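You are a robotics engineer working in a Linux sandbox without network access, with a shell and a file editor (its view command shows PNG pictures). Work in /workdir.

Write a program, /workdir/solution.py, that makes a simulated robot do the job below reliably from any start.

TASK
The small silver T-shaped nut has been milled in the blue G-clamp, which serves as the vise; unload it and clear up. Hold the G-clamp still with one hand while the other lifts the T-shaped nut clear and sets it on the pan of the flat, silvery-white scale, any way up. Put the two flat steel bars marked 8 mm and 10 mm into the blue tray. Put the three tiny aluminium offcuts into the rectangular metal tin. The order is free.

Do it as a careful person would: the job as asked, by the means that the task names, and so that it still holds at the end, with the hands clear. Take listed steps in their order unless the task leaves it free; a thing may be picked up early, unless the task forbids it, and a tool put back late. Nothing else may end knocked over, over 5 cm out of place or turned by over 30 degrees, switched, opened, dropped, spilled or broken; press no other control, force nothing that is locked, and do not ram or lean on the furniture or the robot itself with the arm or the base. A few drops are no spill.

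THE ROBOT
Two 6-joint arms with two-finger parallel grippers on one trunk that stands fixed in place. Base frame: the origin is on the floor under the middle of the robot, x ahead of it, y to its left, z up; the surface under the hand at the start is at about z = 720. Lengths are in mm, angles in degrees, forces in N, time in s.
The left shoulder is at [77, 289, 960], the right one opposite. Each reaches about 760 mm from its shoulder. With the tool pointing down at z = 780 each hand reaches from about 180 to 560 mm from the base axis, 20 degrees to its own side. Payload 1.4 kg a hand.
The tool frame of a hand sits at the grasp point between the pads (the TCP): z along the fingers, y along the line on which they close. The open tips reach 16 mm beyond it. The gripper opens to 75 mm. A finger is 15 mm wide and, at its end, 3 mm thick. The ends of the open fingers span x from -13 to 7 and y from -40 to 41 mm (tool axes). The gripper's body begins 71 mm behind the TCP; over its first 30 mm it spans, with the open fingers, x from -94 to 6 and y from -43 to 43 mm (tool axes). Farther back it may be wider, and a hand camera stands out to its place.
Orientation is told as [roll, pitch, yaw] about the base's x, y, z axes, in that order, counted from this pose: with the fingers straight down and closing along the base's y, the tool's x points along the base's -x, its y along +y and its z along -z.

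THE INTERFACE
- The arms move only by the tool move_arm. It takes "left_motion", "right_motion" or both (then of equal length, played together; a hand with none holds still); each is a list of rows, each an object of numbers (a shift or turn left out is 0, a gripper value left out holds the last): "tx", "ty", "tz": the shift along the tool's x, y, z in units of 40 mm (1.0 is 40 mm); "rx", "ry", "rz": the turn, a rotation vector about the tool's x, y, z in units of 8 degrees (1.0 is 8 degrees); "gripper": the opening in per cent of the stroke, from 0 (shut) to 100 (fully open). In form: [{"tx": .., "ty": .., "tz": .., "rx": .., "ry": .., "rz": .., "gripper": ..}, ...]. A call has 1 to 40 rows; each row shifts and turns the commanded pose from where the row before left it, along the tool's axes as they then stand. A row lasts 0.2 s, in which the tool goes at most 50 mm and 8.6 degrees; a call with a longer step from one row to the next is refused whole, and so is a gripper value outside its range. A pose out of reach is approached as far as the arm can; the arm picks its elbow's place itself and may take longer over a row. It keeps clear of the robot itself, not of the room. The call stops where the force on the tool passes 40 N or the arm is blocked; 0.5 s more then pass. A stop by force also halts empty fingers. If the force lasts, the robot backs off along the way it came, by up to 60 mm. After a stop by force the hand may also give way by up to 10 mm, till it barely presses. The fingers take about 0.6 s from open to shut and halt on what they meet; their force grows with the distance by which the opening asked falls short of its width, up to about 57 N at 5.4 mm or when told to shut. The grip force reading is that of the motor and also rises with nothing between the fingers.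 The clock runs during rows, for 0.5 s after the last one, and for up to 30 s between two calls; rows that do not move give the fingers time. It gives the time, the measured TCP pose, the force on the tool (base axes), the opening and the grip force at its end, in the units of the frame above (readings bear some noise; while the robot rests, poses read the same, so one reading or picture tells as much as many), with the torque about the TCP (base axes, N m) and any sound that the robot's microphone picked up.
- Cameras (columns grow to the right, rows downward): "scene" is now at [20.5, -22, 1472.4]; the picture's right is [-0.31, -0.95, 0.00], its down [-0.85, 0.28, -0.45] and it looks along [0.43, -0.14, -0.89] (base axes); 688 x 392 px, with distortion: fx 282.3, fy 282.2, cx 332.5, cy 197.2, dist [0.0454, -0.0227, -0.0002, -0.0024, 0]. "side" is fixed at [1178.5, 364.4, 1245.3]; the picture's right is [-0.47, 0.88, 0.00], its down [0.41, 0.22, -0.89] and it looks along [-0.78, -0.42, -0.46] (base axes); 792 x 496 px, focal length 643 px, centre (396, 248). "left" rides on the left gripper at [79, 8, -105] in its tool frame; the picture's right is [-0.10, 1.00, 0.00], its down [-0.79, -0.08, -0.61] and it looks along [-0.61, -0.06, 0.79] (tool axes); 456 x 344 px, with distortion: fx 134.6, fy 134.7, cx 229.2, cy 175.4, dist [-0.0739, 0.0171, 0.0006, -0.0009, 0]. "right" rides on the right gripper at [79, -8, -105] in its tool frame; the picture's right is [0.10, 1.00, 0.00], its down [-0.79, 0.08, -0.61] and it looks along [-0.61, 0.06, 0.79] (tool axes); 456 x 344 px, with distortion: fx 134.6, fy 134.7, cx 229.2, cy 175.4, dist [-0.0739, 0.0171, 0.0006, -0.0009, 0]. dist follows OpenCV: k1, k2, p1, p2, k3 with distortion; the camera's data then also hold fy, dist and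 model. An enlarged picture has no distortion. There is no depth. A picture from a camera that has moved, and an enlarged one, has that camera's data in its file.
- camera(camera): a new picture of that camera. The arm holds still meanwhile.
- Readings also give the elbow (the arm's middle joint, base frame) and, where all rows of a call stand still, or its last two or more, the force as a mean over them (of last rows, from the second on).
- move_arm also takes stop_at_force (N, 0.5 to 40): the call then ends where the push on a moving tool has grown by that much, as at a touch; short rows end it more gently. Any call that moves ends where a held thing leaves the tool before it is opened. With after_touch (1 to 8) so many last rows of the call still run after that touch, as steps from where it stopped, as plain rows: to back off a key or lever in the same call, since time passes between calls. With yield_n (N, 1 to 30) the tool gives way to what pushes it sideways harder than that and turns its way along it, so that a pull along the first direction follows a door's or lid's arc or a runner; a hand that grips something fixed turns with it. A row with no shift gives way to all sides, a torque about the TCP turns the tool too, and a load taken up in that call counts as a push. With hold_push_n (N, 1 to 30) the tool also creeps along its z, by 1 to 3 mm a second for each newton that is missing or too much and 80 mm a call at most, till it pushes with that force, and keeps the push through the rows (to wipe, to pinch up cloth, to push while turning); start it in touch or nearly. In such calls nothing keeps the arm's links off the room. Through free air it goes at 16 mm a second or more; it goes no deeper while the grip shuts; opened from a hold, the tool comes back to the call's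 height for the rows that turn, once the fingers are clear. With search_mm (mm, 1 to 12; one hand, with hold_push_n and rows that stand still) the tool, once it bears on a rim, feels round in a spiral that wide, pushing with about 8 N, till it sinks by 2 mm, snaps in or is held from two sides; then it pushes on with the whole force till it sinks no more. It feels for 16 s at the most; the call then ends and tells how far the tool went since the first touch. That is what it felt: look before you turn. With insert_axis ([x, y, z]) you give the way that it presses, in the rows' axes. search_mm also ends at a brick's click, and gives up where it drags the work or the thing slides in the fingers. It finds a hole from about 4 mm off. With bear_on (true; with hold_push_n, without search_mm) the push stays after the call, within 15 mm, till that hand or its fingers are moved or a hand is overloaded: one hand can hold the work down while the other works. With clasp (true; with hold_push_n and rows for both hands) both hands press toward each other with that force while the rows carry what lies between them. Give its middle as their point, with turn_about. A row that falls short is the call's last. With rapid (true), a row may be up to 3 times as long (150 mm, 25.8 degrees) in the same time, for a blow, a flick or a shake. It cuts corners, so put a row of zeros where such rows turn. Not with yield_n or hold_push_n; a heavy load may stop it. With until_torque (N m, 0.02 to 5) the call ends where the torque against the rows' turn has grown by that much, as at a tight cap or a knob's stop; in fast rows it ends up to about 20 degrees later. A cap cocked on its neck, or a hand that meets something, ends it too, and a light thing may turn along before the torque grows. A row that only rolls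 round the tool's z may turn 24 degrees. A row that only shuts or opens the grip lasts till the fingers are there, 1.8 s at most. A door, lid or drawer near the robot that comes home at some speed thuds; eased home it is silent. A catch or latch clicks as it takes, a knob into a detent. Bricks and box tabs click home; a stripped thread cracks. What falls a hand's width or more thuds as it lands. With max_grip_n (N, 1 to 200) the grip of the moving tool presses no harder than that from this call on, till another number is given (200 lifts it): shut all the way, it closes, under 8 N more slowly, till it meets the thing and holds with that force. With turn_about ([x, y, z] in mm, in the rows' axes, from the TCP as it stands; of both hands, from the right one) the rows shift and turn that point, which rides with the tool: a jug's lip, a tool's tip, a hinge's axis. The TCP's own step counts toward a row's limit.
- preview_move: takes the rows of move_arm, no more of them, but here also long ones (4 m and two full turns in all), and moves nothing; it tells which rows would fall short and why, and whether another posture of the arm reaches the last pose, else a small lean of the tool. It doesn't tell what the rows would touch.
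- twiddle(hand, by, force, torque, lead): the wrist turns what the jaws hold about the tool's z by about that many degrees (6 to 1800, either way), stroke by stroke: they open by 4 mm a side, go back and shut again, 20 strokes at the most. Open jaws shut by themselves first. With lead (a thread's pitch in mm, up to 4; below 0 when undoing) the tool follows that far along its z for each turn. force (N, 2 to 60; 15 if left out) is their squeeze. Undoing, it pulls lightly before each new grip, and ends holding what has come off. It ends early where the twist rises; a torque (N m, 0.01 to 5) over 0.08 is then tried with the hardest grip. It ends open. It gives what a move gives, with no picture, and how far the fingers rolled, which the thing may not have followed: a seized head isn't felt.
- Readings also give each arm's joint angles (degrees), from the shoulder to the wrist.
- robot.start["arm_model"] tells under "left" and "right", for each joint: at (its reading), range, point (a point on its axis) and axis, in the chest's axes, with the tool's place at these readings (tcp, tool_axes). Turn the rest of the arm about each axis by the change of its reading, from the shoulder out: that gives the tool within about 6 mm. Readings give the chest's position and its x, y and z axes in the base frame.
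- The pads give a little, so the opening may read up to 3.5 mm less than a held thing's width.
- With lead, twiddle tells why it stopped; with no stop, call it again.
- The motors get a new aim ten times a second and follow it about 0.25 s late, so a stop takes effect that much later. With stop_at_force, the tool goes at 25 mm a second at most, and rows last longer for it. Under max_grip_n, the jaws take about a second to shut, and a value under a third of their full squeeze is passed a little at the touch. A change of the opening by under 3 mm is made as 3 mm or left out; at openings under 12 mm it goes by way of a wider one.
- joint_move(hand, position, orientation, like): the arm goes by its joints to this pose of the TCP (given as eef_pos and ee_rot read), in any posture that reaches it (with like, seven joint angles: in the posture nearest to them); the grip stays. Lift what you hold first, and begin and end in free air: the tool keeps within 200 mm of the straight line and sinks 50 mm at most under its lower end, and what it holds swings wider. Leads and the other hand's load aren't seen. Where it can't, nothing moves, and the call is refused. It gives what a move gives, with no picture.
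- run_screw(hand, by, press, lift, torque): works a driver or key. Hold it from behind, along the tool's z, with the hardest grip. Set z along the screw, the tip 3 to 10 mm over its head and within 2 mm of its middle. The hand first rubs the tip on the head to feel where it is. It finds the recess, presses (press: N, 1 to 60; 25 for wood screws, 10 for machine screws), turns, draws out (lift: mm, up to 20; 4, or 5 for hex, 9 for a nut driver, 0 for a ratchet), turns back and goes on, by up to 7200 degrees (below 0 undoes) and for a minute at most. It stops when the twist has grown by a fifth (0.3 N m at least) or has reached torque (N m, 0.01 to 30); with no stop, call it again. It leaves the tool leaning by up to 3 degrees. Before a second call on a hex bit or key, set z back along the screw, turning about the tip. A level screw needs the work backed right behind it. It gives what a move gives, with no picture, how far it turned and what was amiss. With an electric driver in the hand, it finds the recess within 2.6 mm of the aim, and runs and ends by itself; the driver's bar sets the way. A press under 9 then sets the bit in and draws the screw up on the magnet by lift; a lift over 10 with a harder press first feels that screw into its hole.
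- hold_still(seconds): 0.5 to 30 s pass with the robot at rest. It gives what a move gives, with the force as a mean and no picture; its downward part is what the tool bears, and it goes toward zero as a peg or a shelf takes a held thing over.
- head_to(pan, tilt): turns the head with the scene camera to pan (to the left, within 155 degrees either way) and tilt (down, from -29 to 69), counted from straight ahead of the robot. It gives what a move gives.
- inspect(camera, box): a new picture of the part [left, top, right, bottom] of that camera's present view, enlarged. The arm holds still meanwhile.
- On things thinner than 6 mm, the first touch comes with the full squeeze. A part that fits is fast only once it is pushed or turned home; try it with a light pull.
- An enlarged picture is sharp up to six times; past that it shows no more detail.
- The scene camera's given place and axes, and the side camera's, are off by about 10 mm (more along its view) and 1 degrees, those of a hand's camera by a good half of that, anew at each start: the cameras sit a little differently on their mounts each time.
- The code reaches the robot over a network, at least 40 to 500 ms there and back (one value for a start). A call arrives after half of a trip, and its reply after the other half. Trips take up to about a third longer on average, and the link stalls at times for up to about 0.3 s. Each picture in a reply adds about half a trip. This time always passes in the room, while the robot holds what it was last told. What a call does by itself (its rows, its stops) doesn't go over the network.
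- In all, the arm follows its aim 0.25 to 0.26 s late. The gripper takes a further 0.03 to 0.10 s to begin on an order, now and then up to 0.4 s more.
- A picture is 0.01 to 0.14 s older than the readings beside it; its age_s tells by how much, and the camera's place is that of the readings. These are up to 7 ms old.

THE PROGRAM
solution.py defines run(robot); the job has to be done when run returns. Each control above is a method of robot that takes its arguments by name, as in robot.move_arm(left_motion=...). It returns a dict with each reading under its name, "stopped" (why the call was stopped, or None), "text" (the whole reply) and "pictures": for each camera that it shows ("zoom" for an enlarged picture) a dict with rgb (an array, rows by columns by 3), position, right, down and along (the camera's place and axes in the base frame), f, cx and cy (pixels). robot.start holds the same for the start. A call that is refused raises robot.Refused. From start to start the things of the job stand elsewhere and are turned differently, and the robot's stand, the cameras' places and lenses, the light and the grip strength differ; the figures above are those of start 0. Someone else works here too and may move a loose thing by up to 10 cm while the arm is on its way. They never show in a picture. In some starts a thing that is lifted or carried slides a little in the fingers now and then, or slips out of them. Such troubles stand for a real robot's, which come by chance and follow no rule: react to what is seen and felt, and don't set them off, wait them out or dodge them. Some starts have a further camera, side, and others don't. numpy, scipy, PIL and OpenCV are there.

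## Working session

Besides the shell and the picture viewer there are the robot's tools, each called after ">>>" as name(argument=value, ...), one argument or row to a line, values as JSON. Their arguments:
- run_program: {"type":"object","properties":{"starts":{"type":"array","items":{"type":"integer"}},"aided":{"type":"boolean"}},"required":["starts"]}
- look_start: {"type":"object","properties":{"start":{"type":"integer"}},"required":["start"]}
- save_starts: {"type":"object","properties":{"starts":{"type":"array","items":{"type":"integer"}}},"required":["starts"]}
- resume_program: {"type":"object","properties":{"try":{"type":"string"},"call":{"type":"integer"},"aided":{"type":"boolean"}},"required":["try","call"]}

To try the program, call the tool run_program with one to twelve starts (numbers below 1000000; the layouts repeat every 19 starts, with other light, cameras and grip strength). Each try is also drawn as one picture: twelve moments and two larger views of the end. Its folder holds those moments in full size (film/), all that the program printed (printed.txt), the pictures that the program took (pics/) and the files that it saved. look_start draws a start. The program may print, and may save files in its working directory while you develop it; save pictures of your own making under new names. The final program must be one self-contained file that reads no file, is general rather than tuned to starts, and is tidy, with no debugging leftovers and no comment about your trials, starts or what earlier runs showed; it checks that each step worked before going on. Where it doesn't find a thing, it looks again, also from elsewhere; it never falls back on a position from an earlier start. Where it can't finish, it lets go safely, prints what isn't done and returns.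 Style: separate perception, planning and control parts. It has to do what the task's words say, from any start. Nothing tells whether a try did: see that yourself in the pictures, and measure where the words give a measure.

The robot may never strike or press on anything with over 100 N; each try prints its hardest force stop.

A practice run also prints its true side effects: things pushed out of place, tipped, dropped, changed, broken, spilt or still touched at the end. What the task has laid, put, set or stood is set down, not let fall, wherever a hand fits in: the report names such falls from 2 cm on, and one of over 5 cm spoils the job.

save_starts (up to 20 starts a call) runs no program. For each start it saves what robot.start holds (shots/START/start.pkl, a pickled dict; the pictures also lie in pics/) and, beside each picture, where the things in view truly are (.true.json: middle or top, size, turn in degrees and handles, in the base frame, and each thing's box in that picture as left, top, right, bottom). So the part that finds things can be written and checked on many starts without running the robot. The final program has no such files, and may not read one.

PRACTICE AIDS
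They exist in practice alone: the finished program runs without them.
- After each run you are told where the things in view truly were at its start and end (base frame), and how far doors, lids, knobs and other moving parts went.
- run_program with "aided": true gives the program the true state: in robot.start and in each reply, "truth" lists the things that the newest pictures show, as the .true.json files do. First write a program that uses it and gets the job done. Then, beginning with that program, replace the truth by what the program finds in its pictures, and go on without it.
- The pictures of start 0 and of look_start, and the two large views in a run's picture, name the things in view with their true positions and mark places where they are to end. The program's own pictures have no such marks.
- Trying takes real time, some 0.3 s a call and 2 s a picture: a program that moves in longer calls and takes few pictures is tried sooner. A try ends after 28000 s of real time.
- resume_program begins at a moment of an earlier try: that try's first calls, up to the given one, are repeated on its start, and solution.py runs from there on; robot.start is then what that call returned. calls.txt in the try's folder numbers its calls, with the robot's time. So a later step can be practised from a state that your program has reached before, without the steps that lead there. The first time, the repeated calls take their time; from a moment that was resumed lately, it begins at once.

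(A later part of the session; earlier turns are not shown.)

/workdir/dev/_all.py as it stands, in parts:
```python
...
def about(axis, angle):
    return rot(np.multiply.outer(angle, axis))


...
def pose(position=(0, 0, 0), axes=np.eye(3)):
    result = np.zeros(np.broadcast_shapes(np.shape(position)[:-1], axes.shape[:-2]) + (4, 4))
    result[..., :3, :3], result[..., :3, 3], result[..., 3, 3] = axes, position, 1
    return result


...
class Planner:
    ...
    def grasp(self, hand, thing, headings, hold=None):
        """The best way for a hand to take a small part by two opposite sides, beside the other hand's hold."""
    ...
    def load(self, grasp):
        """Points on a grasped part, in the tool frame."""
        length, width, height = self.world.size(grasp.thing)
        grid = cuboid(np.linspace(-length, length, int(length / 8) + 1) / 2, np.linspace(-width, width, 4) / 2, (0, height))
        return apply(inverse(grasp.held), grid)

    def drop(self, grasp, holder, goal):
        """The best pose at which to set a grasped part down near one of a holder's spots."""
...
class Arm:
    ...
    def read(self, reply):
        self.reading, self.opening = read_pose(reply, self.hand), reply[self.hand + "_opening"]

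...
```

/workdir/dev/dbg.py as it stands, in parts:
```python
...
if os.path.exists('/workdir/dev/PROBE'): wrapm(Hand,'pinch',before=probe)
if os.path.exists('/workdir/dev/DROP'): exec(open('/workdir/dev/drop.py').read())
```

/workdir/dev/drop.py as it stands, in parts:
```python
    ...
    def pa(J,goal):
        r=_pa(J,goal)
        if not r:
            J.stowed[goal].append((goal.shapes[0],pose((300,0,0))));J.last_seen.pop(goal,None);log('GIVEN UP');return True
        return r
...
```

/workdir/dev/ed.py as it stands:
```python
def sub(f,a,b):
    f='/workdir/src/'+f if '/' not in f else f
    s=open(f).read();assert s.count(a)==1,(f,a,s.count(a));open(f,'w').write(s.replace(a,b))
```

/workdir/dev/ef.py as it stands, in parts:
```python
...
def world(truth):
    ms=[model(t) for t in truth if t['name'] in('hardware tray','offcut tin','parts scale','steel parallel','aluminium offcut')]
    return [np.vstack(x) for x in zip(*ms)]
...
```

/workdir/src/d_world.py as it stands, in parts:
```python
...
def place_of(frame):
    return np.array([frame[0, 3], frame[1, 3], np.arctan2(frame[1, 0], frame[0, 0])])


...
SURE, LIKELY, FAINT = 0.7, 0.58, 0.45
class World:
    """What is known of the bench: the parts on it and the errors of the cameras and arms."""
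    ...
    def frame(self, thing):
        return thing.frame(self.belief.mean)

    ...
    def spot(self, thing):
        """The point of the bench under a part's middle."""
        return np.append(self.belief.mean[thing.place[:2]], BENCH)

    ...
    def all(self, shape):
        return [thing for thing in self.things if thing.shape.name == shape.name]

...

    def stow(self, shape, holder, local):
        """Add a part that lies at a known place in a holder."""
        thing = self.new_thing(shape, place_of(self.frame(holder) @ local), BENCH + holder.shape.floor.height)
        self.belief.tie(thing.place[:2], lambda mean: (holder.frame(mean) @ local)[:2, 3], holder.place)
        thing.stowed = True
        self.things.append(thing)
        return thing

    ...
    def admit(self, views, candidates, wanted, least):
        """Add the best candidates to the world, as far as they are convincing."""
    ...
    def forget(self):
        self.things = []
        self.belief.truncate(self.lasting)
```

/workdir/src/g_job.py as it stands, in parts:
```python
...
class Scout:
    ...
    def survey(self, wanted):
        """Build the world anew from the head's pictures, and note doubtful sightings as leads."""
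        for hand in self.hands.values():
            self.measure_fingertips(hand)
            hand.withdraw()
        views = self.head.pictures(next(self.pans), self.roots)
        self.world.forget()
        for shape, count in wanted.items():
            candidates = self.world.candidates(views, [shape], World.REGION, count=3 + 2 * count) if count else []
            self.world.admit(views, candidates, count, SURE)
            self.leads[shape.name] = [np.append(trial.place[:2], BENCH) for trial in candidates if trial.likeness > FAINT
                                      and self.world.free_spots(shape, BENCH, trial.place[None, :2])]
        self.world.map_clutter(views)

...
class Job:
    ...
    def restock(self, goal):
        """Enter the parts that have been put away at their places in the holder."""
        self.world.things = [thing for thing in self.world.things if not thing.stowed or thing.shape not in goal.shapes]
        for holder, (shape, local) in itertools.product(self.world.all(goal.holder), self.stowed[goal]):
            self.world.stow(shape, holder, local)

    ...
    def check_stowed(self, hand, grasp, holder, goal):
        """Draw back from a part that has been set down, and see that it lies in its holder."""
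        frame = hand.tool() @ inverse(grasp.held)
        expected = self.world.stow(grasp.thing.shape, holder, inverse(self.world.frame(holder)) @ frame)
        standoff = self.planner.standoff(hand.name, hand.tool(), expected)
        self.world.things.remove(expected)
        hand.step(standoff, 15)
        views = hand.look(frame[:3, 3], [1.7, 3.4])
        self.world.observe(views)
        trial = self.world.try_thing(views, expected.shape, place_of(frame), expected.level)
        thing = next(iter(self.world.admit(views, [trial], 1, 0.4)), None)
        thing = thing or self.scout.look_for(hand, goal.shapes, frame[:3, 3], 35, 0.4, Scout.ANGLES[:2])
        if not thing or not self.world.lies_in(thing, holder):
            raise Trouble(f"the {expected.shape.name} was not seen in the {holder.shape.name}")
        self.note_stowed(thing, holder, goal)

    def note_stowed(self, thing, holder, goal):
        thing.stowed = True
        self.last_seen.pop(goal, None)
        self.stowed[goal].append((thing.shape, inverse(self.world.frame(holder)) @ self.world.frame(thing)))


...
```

```bash
cd /workdir; grep -E "admit.*clamp" runs/024_start2031/dbg.txt | cut -c1-130 | head -8; grep -n "period" src/*.py | cut -c1-140; python3 - <<'E'
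import glob,json
ys=[]
for n in range(19):
    d={}
    for f in glob.glob(f'/workdir/shots/{n}/pics/*.true.json'):
        for t in json.load(open(f))['things']:
            if t['name'] in('hardware tray','offcut tin'): d[t['name']]=t['yaw']
    ys.append((d.get('hardware tray'),d.get('offcut tin')))
print(ys)
E
```

```text
[24 16s] admit scene clamp want 1 cands 0.93 0.39 0.31 0.30 -> [ 463. -128.](12.8 5.3 -0°)
[143 216s] admit scene clamp want 1 cands 0.67 0.32 0.29 0.24 -> 
[149 240s] admit right clamp want 1 cands 0.23 -> 
[162 269s] admit right clamp want 1 cands 0.28 -> 
[206 356s] admit right clamp want 1 cands 0.26 0.25 0.21 0.19 -> 
[209 360s] admit right clamp want 1 cands 0.27 -> 
[217 381s] admit left clamp want 1 cands 0.25 0.24 0.18 -> 
[220 385s] admit left clamp want 1 cands 0.31 0.26 0.25 0.16 -> 
src/a_geometry.py:241:                 blur=0.35, period=np.pi, blank=0, lettering=()):
src/a_geometry.py:245:        self.blur, self.period, self.blank, self.lettering = blur, period, blank, np.array(lettering, float)
src/a_geometry.py:299:                 period=np.pi if abs(turn[2, 2]) > 0.99 else 2 * np.pi, blank=1)
src/a_geometry.py:306:                 floor=Floor(18.0, (0, 18), (146, 140)), blur=0.7, period=2 * np.pi)
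src/a_geometry.py:332:                 blur=0.8, period=2 * np.pi)
src/d_world.py:90:    for yaw in np.arange(0, shape.period, 1.6 * cell / shape.radius):
src/d_world.py:120:    trials = np.column_stack([random.normal(point[:2], 42, (count, 2)), random.uniform(0, shape.period, count),
[(0.0, 100.0), (0.0, 140.0), (0.0, -36.0), (-174.0, 142.0), (0.0, 126.0), (0.0, -15.0), (13.0, -141.0), (-12.0, 130.0), (8.0, -17.0), (-168.0, 89.0), (15.0, 110.0), (173.0, -136.0), (45.0, 35.0), (0.0, 14.0), (7.0, 26.0), (0.0, 66.0), (0.0, -73.0), (0.0, 105.0), (92.0, -155.0)]
```

```bash
cd /workdir; cat dev/ed.py; python3 - <<'E'
import sys; sys.path.insert(0,'dev')
from ed import sub
sub('src/d_world.py','''    def stow(self, shape, holder, local):
        """Add a part that lies at a known place in a holder."""
        thing =''','''    def stow(self, shape, frame, holder, holder_then):
        """Add a part that lay at a frame in a holder. A box that is found anew may be taken either way round."""
        turn, period = place_of(holder_then)[2] - place_of(self.frame(holder))[2], holder.shape.period
        local = pose(axes=about(Z, period * round(turn / period))) @ inverse(holder_then) @ frame
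        thing =''')
sub('src/g_job.py','''        for holder, (shape, local) in itertools.product(self.world.all(goal.holder), self.stowed[goal]):
            self.world.stow(shape, holder, local)''','''        for holder, (shape, frame, holder_then) in itertools.product(self.world.all(goal.holder), self.stowed[goal]):
            self.world.stow(shape, frame, holder, holder_then)''')
sub('src/g_job.py','''self.world.stow(grasp.thing.shape, holder, inverse(self.world.frame(holder)) @ frame)''','''self.world.stow(grasp.thing.shape, frame, holder, self.world.frame(holder))''')
sub('src/g_job.py','''(thing.shape, inverse(self.world.frame(holder)) @ self.world.frame(thing))''','''(thing.shape, self.world.frame(thing), self.world.frame(holder))''')
sub('src/g_job.py','''        self.world.forget()
        for shape, count in wanted.items():
            candidates = self.world.candidates(views, [shape], World.REGION, count=3 + 2 * count) if count else []
            self.world.admit(views, candidates, count, SURE)
''','''        before = {thing.shape: self.world.spot(thing)[:2] for thing in self.world.things if thing.shape.radius > 50}
        self.world.forget()
        for shape, count in wanted.items():
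            candidates = self.world.candidates(views, [shape], World.REGION, count=3 + 2 * count) if count else []
            if not self.world.admit(views, candidates, count, SURE) and shape in before:
                unmoved = [trial for trial in candidates if np.linalg.norm(trial.place[:2] - before[shape]) < 15]
                self.world.admit(views, unmoved, count, FAINT)
''')
sub('dev/drop.py',"pose((300,0,0))))","pose((300,0,0)),pose()))")
E
rm dev/DROP; cp dev/solution_dev.py solution.py
```

```text
def sub(f,a,b):
    f='/workdir/src/'+f if '/' not in f else f
    s=open(f).read();assert s.count(a)==1,(f,a,s.count(a));open(f,'w').write(s.replace(a,b))
```

>>> run_program(
  starts=[2036,2037,2038,2040,2041,2043],
  aided=true,
)

```text
start 2036: the program ran to its end; ended at 354 s after 188 calls; force stops 0; side effects: none; picture: runs/025_start2036/film.png
truly, at the start (base frame, mm): g clamp middle [550.0, -108.0, 733.0], turned 0.0 degrees; t-slot nut middle [602.0, -121.0, 729.0], turned -90.0 degrees; parts scale pan top [510.0, -440.0, 738.0], turned 0.0 degrees; steel parallel middle [506.0, -11.0, 725.0], turned 92.0 degrees; hardware tray middle [454.0, -266.0, 735.0], turned -174.0 degrees; steel parallel middle [592.0, -303.0, 724.0], turned 0.0 degrees; aluminium offcut middle [703.0, 170.0, 726.0], turned 34.0 degrees; offcut tin middle [426.0, 172.0, 745.0], turned 142.0 degrees; aluminium offcut middle [603.0, 56.0, 726.0], turned -61.0 degrees; aluminium offcut middle [606.0, 99.0, 726.0], turned -174.0 degrees; parts scale middle [510.0, -458.0, 729.0], turned 0.0 degrees
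truly, at the end (base frame, mm): g clamp middle [550.0, -108.0, 733.0], turned 0.0 degrees; t-slot nut middle [510.0, -438.0, 747.0], turned -109.0 degrees; parts scale pan top [510.0, -440.0, 738.0], turned 0.0 degrees; steel parallel middle [420.0, -269.0, 729.0], turned 5.0 degrees; hardware tray middle [450.0, -267.0, 735.0], turned -174.0 degrees; steel parallel middle [490.0, -262.0, 728.0], turned -78.0 degrees; aluminium offcut middle [459.0, 149.0, 730.0], turned -25.0 degrees; offcut tin middle [426.0, 172.0, 745.0], turned 142.0 degrees; aluminium offcut middle [427.0, 171.0, 730.0], turned -32.0 degrees; aluminium offcut middle [396.0, 194.0, 730.0], turned 143.0 degrees
truly, parts that move: parts scale tare button slides from 0 (shut) to 2 (open) mm: -0 at the start, -0 to -0 on the way, -0 at the end
Done: 3 x offcut to the tin.
Done: 2 x bar to the tray.
Done: 1 x nut to the scale.

start 2037: the program ran to its end; ended at 379 s after 190 calls; force stops 0; side effects: none; picture: runs/025_start2037/film.png
truly, at the start (base frame, mm): g clamp middle [550.0, -145.0, 733.0], turned 0.0 degrees; t-slot nut middle [602.0, -158.0, 729.0], turned -90.0 degrees; parts scale pan top [510.0, -477.0, 738.0], turned 0.0 degrees; steel parallel middle [414.0, -16.0, 725.0], turned 33.0 degrees; hardware tray middle [460.0, -310.0, 735.0], turned 0.0 degrees; steel parallel middle [610.0, -266.0, 724.0], turned 68.0 degrees; aluminium offcut middle [660.0, 161.0, 726.0], turned 14.0 degrees; offcut tin middle [546.0, 306.0, 745.0], turned 126.0 degrees; aluminium offcut middle [545.0, -46.0, 726.0], turned 178.0 degrees; aluminium offcut middle [590.0, 87.0, 726.0], turned -127.0 degrees; parts scale middle [510.0, -495.0, 729.0], turned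 0.0 degrees; spanner middle [710.0, -245.0, 725.0], turned -78.0 degrees; parts scale tare button middle [565.0, -581.0, 739.0], slid to -0.0 (shut 0.0, open 2.0)
truly, at the end (base frame, mm): g clamp middle [549.0, -145.0, 733.0], turned 1.0 degrees; t-slot nut middle [507.0, -476.0, 747.0], turned -113.0 degrees; parts scale pan top [510.0, -477.0, 738.0], turned 0.0 degrees; steel parallel middle [498.0, -311.0, 729.0], turned -88.0 degrees; hardware tray middle [460.0, -310.0, 735.0], turned 0.0 degrees; steel parallel middle [428.0, -311.0, 728.0], turned 0.0 degrees; aluminium offcut middle [571.0, 276.0, 730.0], turned -36.0 degrees; offcut tin middle [549.0, 308.0, 745.0], turned 127.0 degrees; aluminium offcut middle [552.0, 308.0, 730.0], turned -171.0 degrees; aluminium offcut middle [527.0, 336.0, 730.0], turned -144.0 degrees
truly, parts that move: parts scale tare button slides from 0 (shut) to 2 (open) mm: -0 at the start, -0 to -0 on the way, -0 at the end
Done: 3 x offcut to the tin.
Done: 2 x bar to the tray.
Done: 1 x nut to the scale.

start 2038: the program ran to its end; ended at 537 s after 269 calls; force stops 0; side effects: none; picture: runs/025_start2038/film.png
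truly, at the start (base frame, mm): g clamp middle [500.0, -123.0, 733.0], turned 0.0 degrees; t-slot nut middle [552.0, -136.0, 729.0], turned -90.0 degrees; parts scale pan top [460.0, -455.0, 738.0], turned 0.0 degrees; steel parallel middle [342.0, -20.0, 725.0], turned -1.0 degrees; hardware tray middle [410.0, -288.0, 735.0], turned 0.0 degrees; steel parallel middle [543.0, -260.0, 724.0], turned 151.0 degrees; aluminium offcut middle [663.0, 133.0, 726.0], turned 162.0 degrees; offcut tin middle [375.0, 227.0, 745.0], turned -15.0 degrees; aluminium offcut middle [513.0, 99.0, 726.0], turned 12.0 degrees; aluminium offcut middle [372.0, 77.0, 726.0], turned -77.0 degrees
truly, at the end (base frame, mm): g clamp middle [501.0, -127.0, 733.0], turned -2.0 degrees; t-slot nut middle [465.0, -456.0, 747.0], turned 157.0 degrees; parts scale pan top [460.0, -455.0, 738.0], turned 0.0 degrees; steel parallel middle [370.0, -280.0, 729.0], turned -92.0 degrees; hardware tray middle [410.0, -288.0, 735.0], turned 0.0 degrees; steel parallel middle [437.0, -287.0, 728.0], turned 178.0 degrees; aluminium offcut middle [416.0, 216.0, 730.0], turned 168.0 degrees; offcut tin middle [375.0, 225.0, 745.0], turned -15.0 degrees; aluminium offcut middle [339.0, 236.0, 730.0], turned -17.0 degrees; aluminium offcut middle [375.0, 224.0, 730.0], turned -15.0 degrees
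truly, parts that move: parts scale tare button slides from 0 (shut) to 2 (open) mm: -0 at the start, -0 to -0 on the way, -0 at the end
Setback: the right arm stopped in row 7 (right hand): the held thing left the tool; the commanded pose is now the measured one.
Setback: the right arm stopped in row 6 (right hand): the held thing left the tool; the commanded pose is now the measured one.
Done: 3 x offcut to the tin.
Done: 2 x bar to the tray.
Done: 1 x nut to the scale.

start 2040: the program ran to its end; ended at 441 s after 212 calls; force stops 0; side effects: none; picture: runs/025_start2040/film.png
truly, at the start (base frame, mm): g clamp middle [500.0, -101.0, 733.0], turned 0.0 degrees; t-slot nut middle [552.0, -114.0, 729.0], turned -90.0 degrees; parts scale pan top [460.0, -433.0, 738.0], turned 0.0 degrees; steel parallel middle [363.0, 14.0, 725.0], turned -124.0 degrees; hardware tray middle [385.0, -235.0, 735.0], turned -12.0 degrees; steel parallel middle [544.0, -285.0, 724.0], turned -65.0 degrees; aluminium offcut middle [658.0, 323.0, 726.0], turned -179.0 degrees; offcut tin middle [524.0, 288.0, 745.0], turned 130.0 degrees; aluminium offcut middle [568.0, -1.0, 726.0], turned 83.0 degrees; aluminium offcut middle [489.0, 120.0, 726.0], turned 168.0 degrees; parts scale middle [460.0, -451.0, 729.0], turned 0.0 degrees; spanner middle [660.0, -201.0, 725.0], turned -78.0 degrees; parts scale tare button middle [515.0, -537.0, 739.0], slid to -0.0 (shut 0.0, open 2.0)
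truly, at the end (base frame, mm): g clamp middle [501.0, -102.0, 733.0], turned 0.0 degrees; t-slot nut middle [458.0, -432.0, 747.0], turned -110.0 degrees; parts scale pan top [460.0, -433.0, 738.0], turned 0.0 degrees; steel parallel middle [420.0, -241.0, 729.0], turned -138.0 degrees; hardware tray middle [387.0, -236.0, 735.0], turned -12.0 degrees; steel parallel middle [353.0, -230.0, 728.0], turned 46.0 degrees; aluminium offcut middle [551.0, 257.0, 730.0], turned 143.0 degrees; offcut tin middle [525.0, 288.0, 745.0], turned 130.0 degrees; aluminium offcut middle [527.0, 290.0, 730.0], turned 109.0 degrees; aluminium offcut middle [499.0, 319.0, 730.0], turned -130.0 degrees
truly, parts that move: parts scale tare button slides from 0 (shut) to 2 (open) mm: -0 at the start, -0 to -0 on the way, -0 at the end
Setback: the bar is not where it was.
Done: 3 x offcut to the tin.
Done: 2 x bar to the tray.
Done: 1 x nut to the scale.

start 2041: the program ran to its end; ended at 336 s after 184 calls; force stops 0; side effects: none; picture: runs/025_start2041/film.png
truly, at the start (base frame, mm): g clamp middle [500.0, -86.0, 733.0], turned 0.0 degrees; t-slot nut middle [552.0, -99.0, 729.0], turned -90.0 degrees; parts scale pan top [460.0, -418.0, 738.0], turned 0.0 degrees; steel parallel middle [358.0, 25.0, 725.0], turned 23.0 degrees; hardware tray middle [408.0, -222.0, 735.0], turned 8.0 degrees; steel parallel middle [546.0, -281.0, 724.0], turned -177.0 degrees; aluminium offcut middle [645.0, 293.0, 726.0], turned -108.0 degrees; offcut tin middle [450.0, 191.0, 745.0], turned -17.0 degrees; aluminium offcut middle [380.0, 91.0, 726.0], turned 39.0 degrees; aluminium offcut middle [505.0, 37.0, 726.0], turned -141.0 degrees; parts scale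 middle [460.0, -436.0, 729.0], turned 0.0 degrees
truly, at the end (base frame, mm): g clamp middle [500.0, -86.0, 733.0], turned 0.0 degrees; t-slot nut middle [459.0, -419.0, 747.0], turned -109.0 degrees; parts scale pan top [460.0, -418.0, 738.0], turned 0.0 degrees; steel parallel middle [449.0, -215.0, 729.0], turned 96.0 degrees; hardware tray middle [408.0, -222.0, 735.0], turned 8.0 degrees; steel parallel middle [376.0, -228.0, 728.0], turned -167.0 degrees; aluminium offcut middle [492.0, 177.0, 730.0], turned -100.0 degrees; offcut tin middle [450.0, 191.0, 745.0], turned -17.0 degrees; aluminium offcut middle [415.0, 204.0, 730.0], turned 71.0 degrees; aluminium offcut middle [453.0, 190.0, 730.0], turned 163.0 degrees
truly, parts that move: parts scale tare button slides from 0 (shut) to 2 (open) mm: -0 at the start, -0 to -0 on the way, -0 at the end
Done: 3 x offcut to the tin.
Done: 2 x bar to the tray.
Done: 1 x nut to the scale.

start 2043: the program ran to its end; ended at 552 s after 268 calls; force stops 0; side effects: none; picture: runs/025_start2043/film.png
truly, at the start (base frame, mm): g clamp middle [450.0, -184.0, 733.0], turned 0.0 degrees; t-slot nut middle [502.0, -197.0, 729.0], turned -90.0 degrees; parts scale pan top [410.0, -516.0, 738.0], turned 0.0 degrees; steel parallel middle [295.0, -52.0, 725.0], turned -104.0 degrees; hardware tray middle [340.0, -332.0, 735.0], turned 15.0 degrees; steel parallel middle [475.0, -336.0, 724.0], turned -65.0 degrees; aluminium offcut middle [521.0, 50.0, 726.0], turned 33.0 degrees; offcut tin middle [339.0, 226.0, 745.0], turned 110.0 degrees; aluminium offcut middle [411.0, 39.0, 726.0], turned 113.0 degrees; aluminium offcut middle [457.0, 24.0, 726.0], turned -125.0 degrees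; parts scale middle [410.0, -534.0, 729.0], turned 0.0 degrees; spanner middle [610.0, -284.0, 725.0], turned -78.0 degrees
truly, at the end (base frame, mm): g clamp middle [450.0, -187.0, 733.0], turned -3.0 degrees; t-slot nut middle [409.0, -514.0, 747.0], turned -125.0 degrees; parts scale pan top [410.0, -516.0, 738.0], turned 0.0 degrees; steel parallel middle [366.0, -319.0, 729.0], turned 136.0 degrees; hardware tray middle [340.0, -332.0, 735.0], turned 15.0 degrees; steel parallel middle [307.0, -338.0, 728.0], turned -39.0 degrees; aluminium offcut middle [350.0, 189.0, 730.0], turned 22.0 degrees; offcut tin middle [339.0, 226.0, 745.0], turned 110.0 degrees; aluminium offcut middle [341.0, 225.0, 730.0], turned 80.0 degrees; aluminium offcut middle [324.0, 266.0, 730.0], turned -149.0 degrees; parts scale middle [410.0, -534.0, 729.0], turned 0.0 degrees
truly, parts that move: parts scale tare button slides from 0 (shut) to 2 (open) mm: -0 at the start, -0 to -0 on the way, -0 at the end
Setback: the bar is not where it was.
Setback: the right arm stopped in row 7 (right hand): the held thing left the tool; the commanded pose is now the measured one.
Done: 3 x offcut to the tin.
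Done: 2 x bar to the tray.
Done: 1 x nut to the scale.
```

```bash
cd /workdir; cat runs/0{1[5-9],2[0-2],25}_start*/printed.txt | grep -v "^Done" | sed 's/row [0-9]*/row N/; s/; the commanded.*//' | sort | uniq -c | sort -rn | head -20; ls -d runs/0{1[5-9],2[0-2],25}_start* | wc -l; grep -h END runs/025*/dbg.txt; awk 'length>120{print FILENAME": "FNR": "length}' src/*.py | wc -l
```

```text
     11 Setback: the right arm stopped in row N (right hand): the held thing left the tool
     11 Setback: the bar is not where it was.
      7 
      6 placed offcut 0.81
      4 placed bar 0.83
      4 placed bar 0.76
      4   File "/workdir/dev/_all.py", line 1647, in run
      4     ~~~~~~~~~~~~~~^^
      4     try: G['run'](R)
      4     Job(robot).run()
      4          ~~~~~~~~^^^
      3 placed offcut 0.85
      3 placed offcut 0.83
      3 placed offcut 0.82
      3 placed offcut 0.8
      3 placed offcut 0.77
      3 placed offcut 0.76
      3 lib.Trouble: the left arm did not get where it was sent
      3 No way was found to take the bar to the tray.
      3   File "/workdir/dev/dbg.py", line 47, in new
66
[188 354s] END cpu 48 real 690 mem 537
[190 379s] END cpu 46 real 696 mem 535
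[269 537s] END cpu 74 real 1012 mem 577
[212 441s] END cpu 58 real 820 mem 594
[184 336s] END cpu 52 real 658 mem 552
[268 552s] END cpu 85 real 1036 mem 602
17
```

```bash
cd /workdir; cp -r src src_v4; awk 'length>120{print FILENAME": "FNR": "$0}' src/*.py; python3 -m pyflakes --version; python3 -m pycodestyle --version; python3 -m pylint --version; python3 --version
```

```text
src/a_geometry.py: 297:     top = [line for line in lines if min(line[0][2], line[1][2]) > size[2] - 8 and abs(unit(line[1] - line[0])[2]) < 0.7]
src/b_view.py: 87:         bent = [x * radial + 2 * p1 * x * y + p2 * (r2 + 2 * x * x), y * radial + p1 * (r2 + 2 * y * y) + 2 * p2 * x * y]
src/c_belief.py: 8:     return pose(vectors(place[..., 0], place[..., 1], level + prop[..., 0] + height / 2) - axes[..., 2] * height / 2, axes)
src/c_belief.py: 131:         slopes = np.array([value(self.mean + nudge) - value(self.mean) for nudge in 1e-5 * np.eye(len(self.mean))[sources]])
src/d_world.py: 285:         inside, outside = (blueness(self.sights(views), thing.points(self.belief.mean, thing.shape.outline.point * scale))
src/d_world.py: 326:             if len(found) < wanted and likeness > least - 0.1 and self.free_spots(thing.shape, thing.level, place[None, :2]):
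src/d_world.py: 352:                 floor = sum(holder.shape.floor.height for holder in self.holders() if self.over_floor(holder, place[:2]))
src/e_plan.py: 160:             costs = (np.square(degrees(skew) / (9 if long else 14)) + BARRED * (np.abs(skew) > radians(40 if long else 45))
src/e_plan.py: 189:         grid = cuboid(np.linspace(-length, length, int(length / 8) + 1) / 2, np.linspace(-width, width, 4) / 2, (0, height))
src/e_plan.py: 229:                  (apply(links[2], vectors(-60, 0, np.arange(0, 240, 45))), 42), (apply(links[1], np.outer([200, 264], Z)), 42)]
src/e_plan.py: 292:         return best_of(self.transfer(hand, thing, self.bearing(hand, middle) + radians([-132, 132]), holder, goal) for hand in HANDS)
src/e_plan.py: 328:                         + sum(self.obstacle_cost(at[chosen], Gripper.fingers(0), thing.level, [thing]) for at in (tools, ends)))
src/e_plan.py: 381:         passing, waiting = (self.arm_gap(hand, way, opening, tools, other_opening) for tools in (others_way[:1], others_way))
src/g_job.py: 39:             stop = self.planner.retreat(self.name, self.tool(), self.arm.opening, self.other.tool(), self.other.arm.opening)
src/g_job.py: 144:             self.leads[shape.name] = [np.append(trial.place[:2], BENCH) for trial in candidates if trial.likeness > FAINT
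src/g_job.py: 165:                 for point, turn, lean in (((first + second) / 2, 0, 0.1), (first, -0.9, 0.3), (np.mean(large, 0), 0.5, 0.7)):
src/g_job.py: 410:         holder = self.scout.look_for(hand, [holder.shape], self.world.frame(holder)[:3, 3], 130, LIKELY, Scout.ANGLES[::-1])
Python 3.13.15
python3.13: No module named pyflakes
python3.13: No module named pycodestyle
python3.13: No module named pylint
```

```bash
cd /workdir; cat > /tmp/sl.py <<'E'
import pickle,glob,sys
for f in sorted(glob.glob('runs/0[12]*_start*/dbg.txt')):
    if 'left the tool' not in open(f).read(): continue
    try: L=pickle.load(open(f.replace('dbg.txt','log.pkl'),'rb'))
    except Exception as e: continue
    for i,(n,k,r) in enumerate(L):
        if r.get('stopped') and 'left the' in r['stopped']:
            h='left' if 'left hand' in r['stopped'] else 'right'
            print(f[5:18],i,h,L[i-1][2].get(h+'_opening'),'->',r[h+'_opening'],r[h+'_grasp_force'],'z %.0f'%r[h+'_eef_pos'][2],r['stopped'][:16])
E
python3 /tmp/sl.py
```

```text
016_start11/d 118 right 34.1 -> 0.0 46.1 z 798 stopped in row 6
016_start15/d 114 left 34.3 -> 0.0 40.8 z 793 stopped in row 5
016_start15/d 191 right 21.4 -> 0.0 31.0 z 796 stopped in row 6
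017_start15/d 165 right 20.7 -> 0.0 38.5 z 799 stopped in row 6
019_start2008 125 right 34.3 -> 0.0 42.0 z 799 stopped in row 6
019_start2008 157 right 34.3 -> 0.0 38.9 z 796 stopped in row 6
019_start2010 209 left 34.1 -> 0.0 39.7 z 835 stopped in row 8
019_start2012 141 right 34.6 -> 0.0 44.7 z 792 stopped in row 5
019_start2013 196 right 21.4 -> 0.0 38.0 z 802 stopped in row 7
021_start2018 269 right 21.5 -> 0.0 37.4 z 805 stopped in row 7
021_start2045 225 left 21.1 -> 0.0 43.6 z 819 stopped in row 5
024_start2031 318 right 34.0 -> 0.0 44.6 z 802 stopped in row 6
024_start2031 405 right 21.4 -> 0.0 35.1 z 803 stopped in row 7
024_start2033 182 right 35.0 -> 0.0 40.5 z 813 stopped in row 7
025_start2038 116 right 34.1 -> 0.0 40.4 z 803 stopped in row 7
025_start2038 203 right 20.9 -> 0.0 40.0 z 808 stopped in row 6
025_start2043 201 right 21.1 -> 0.0 42.3 z 807 stopped in row 7
```

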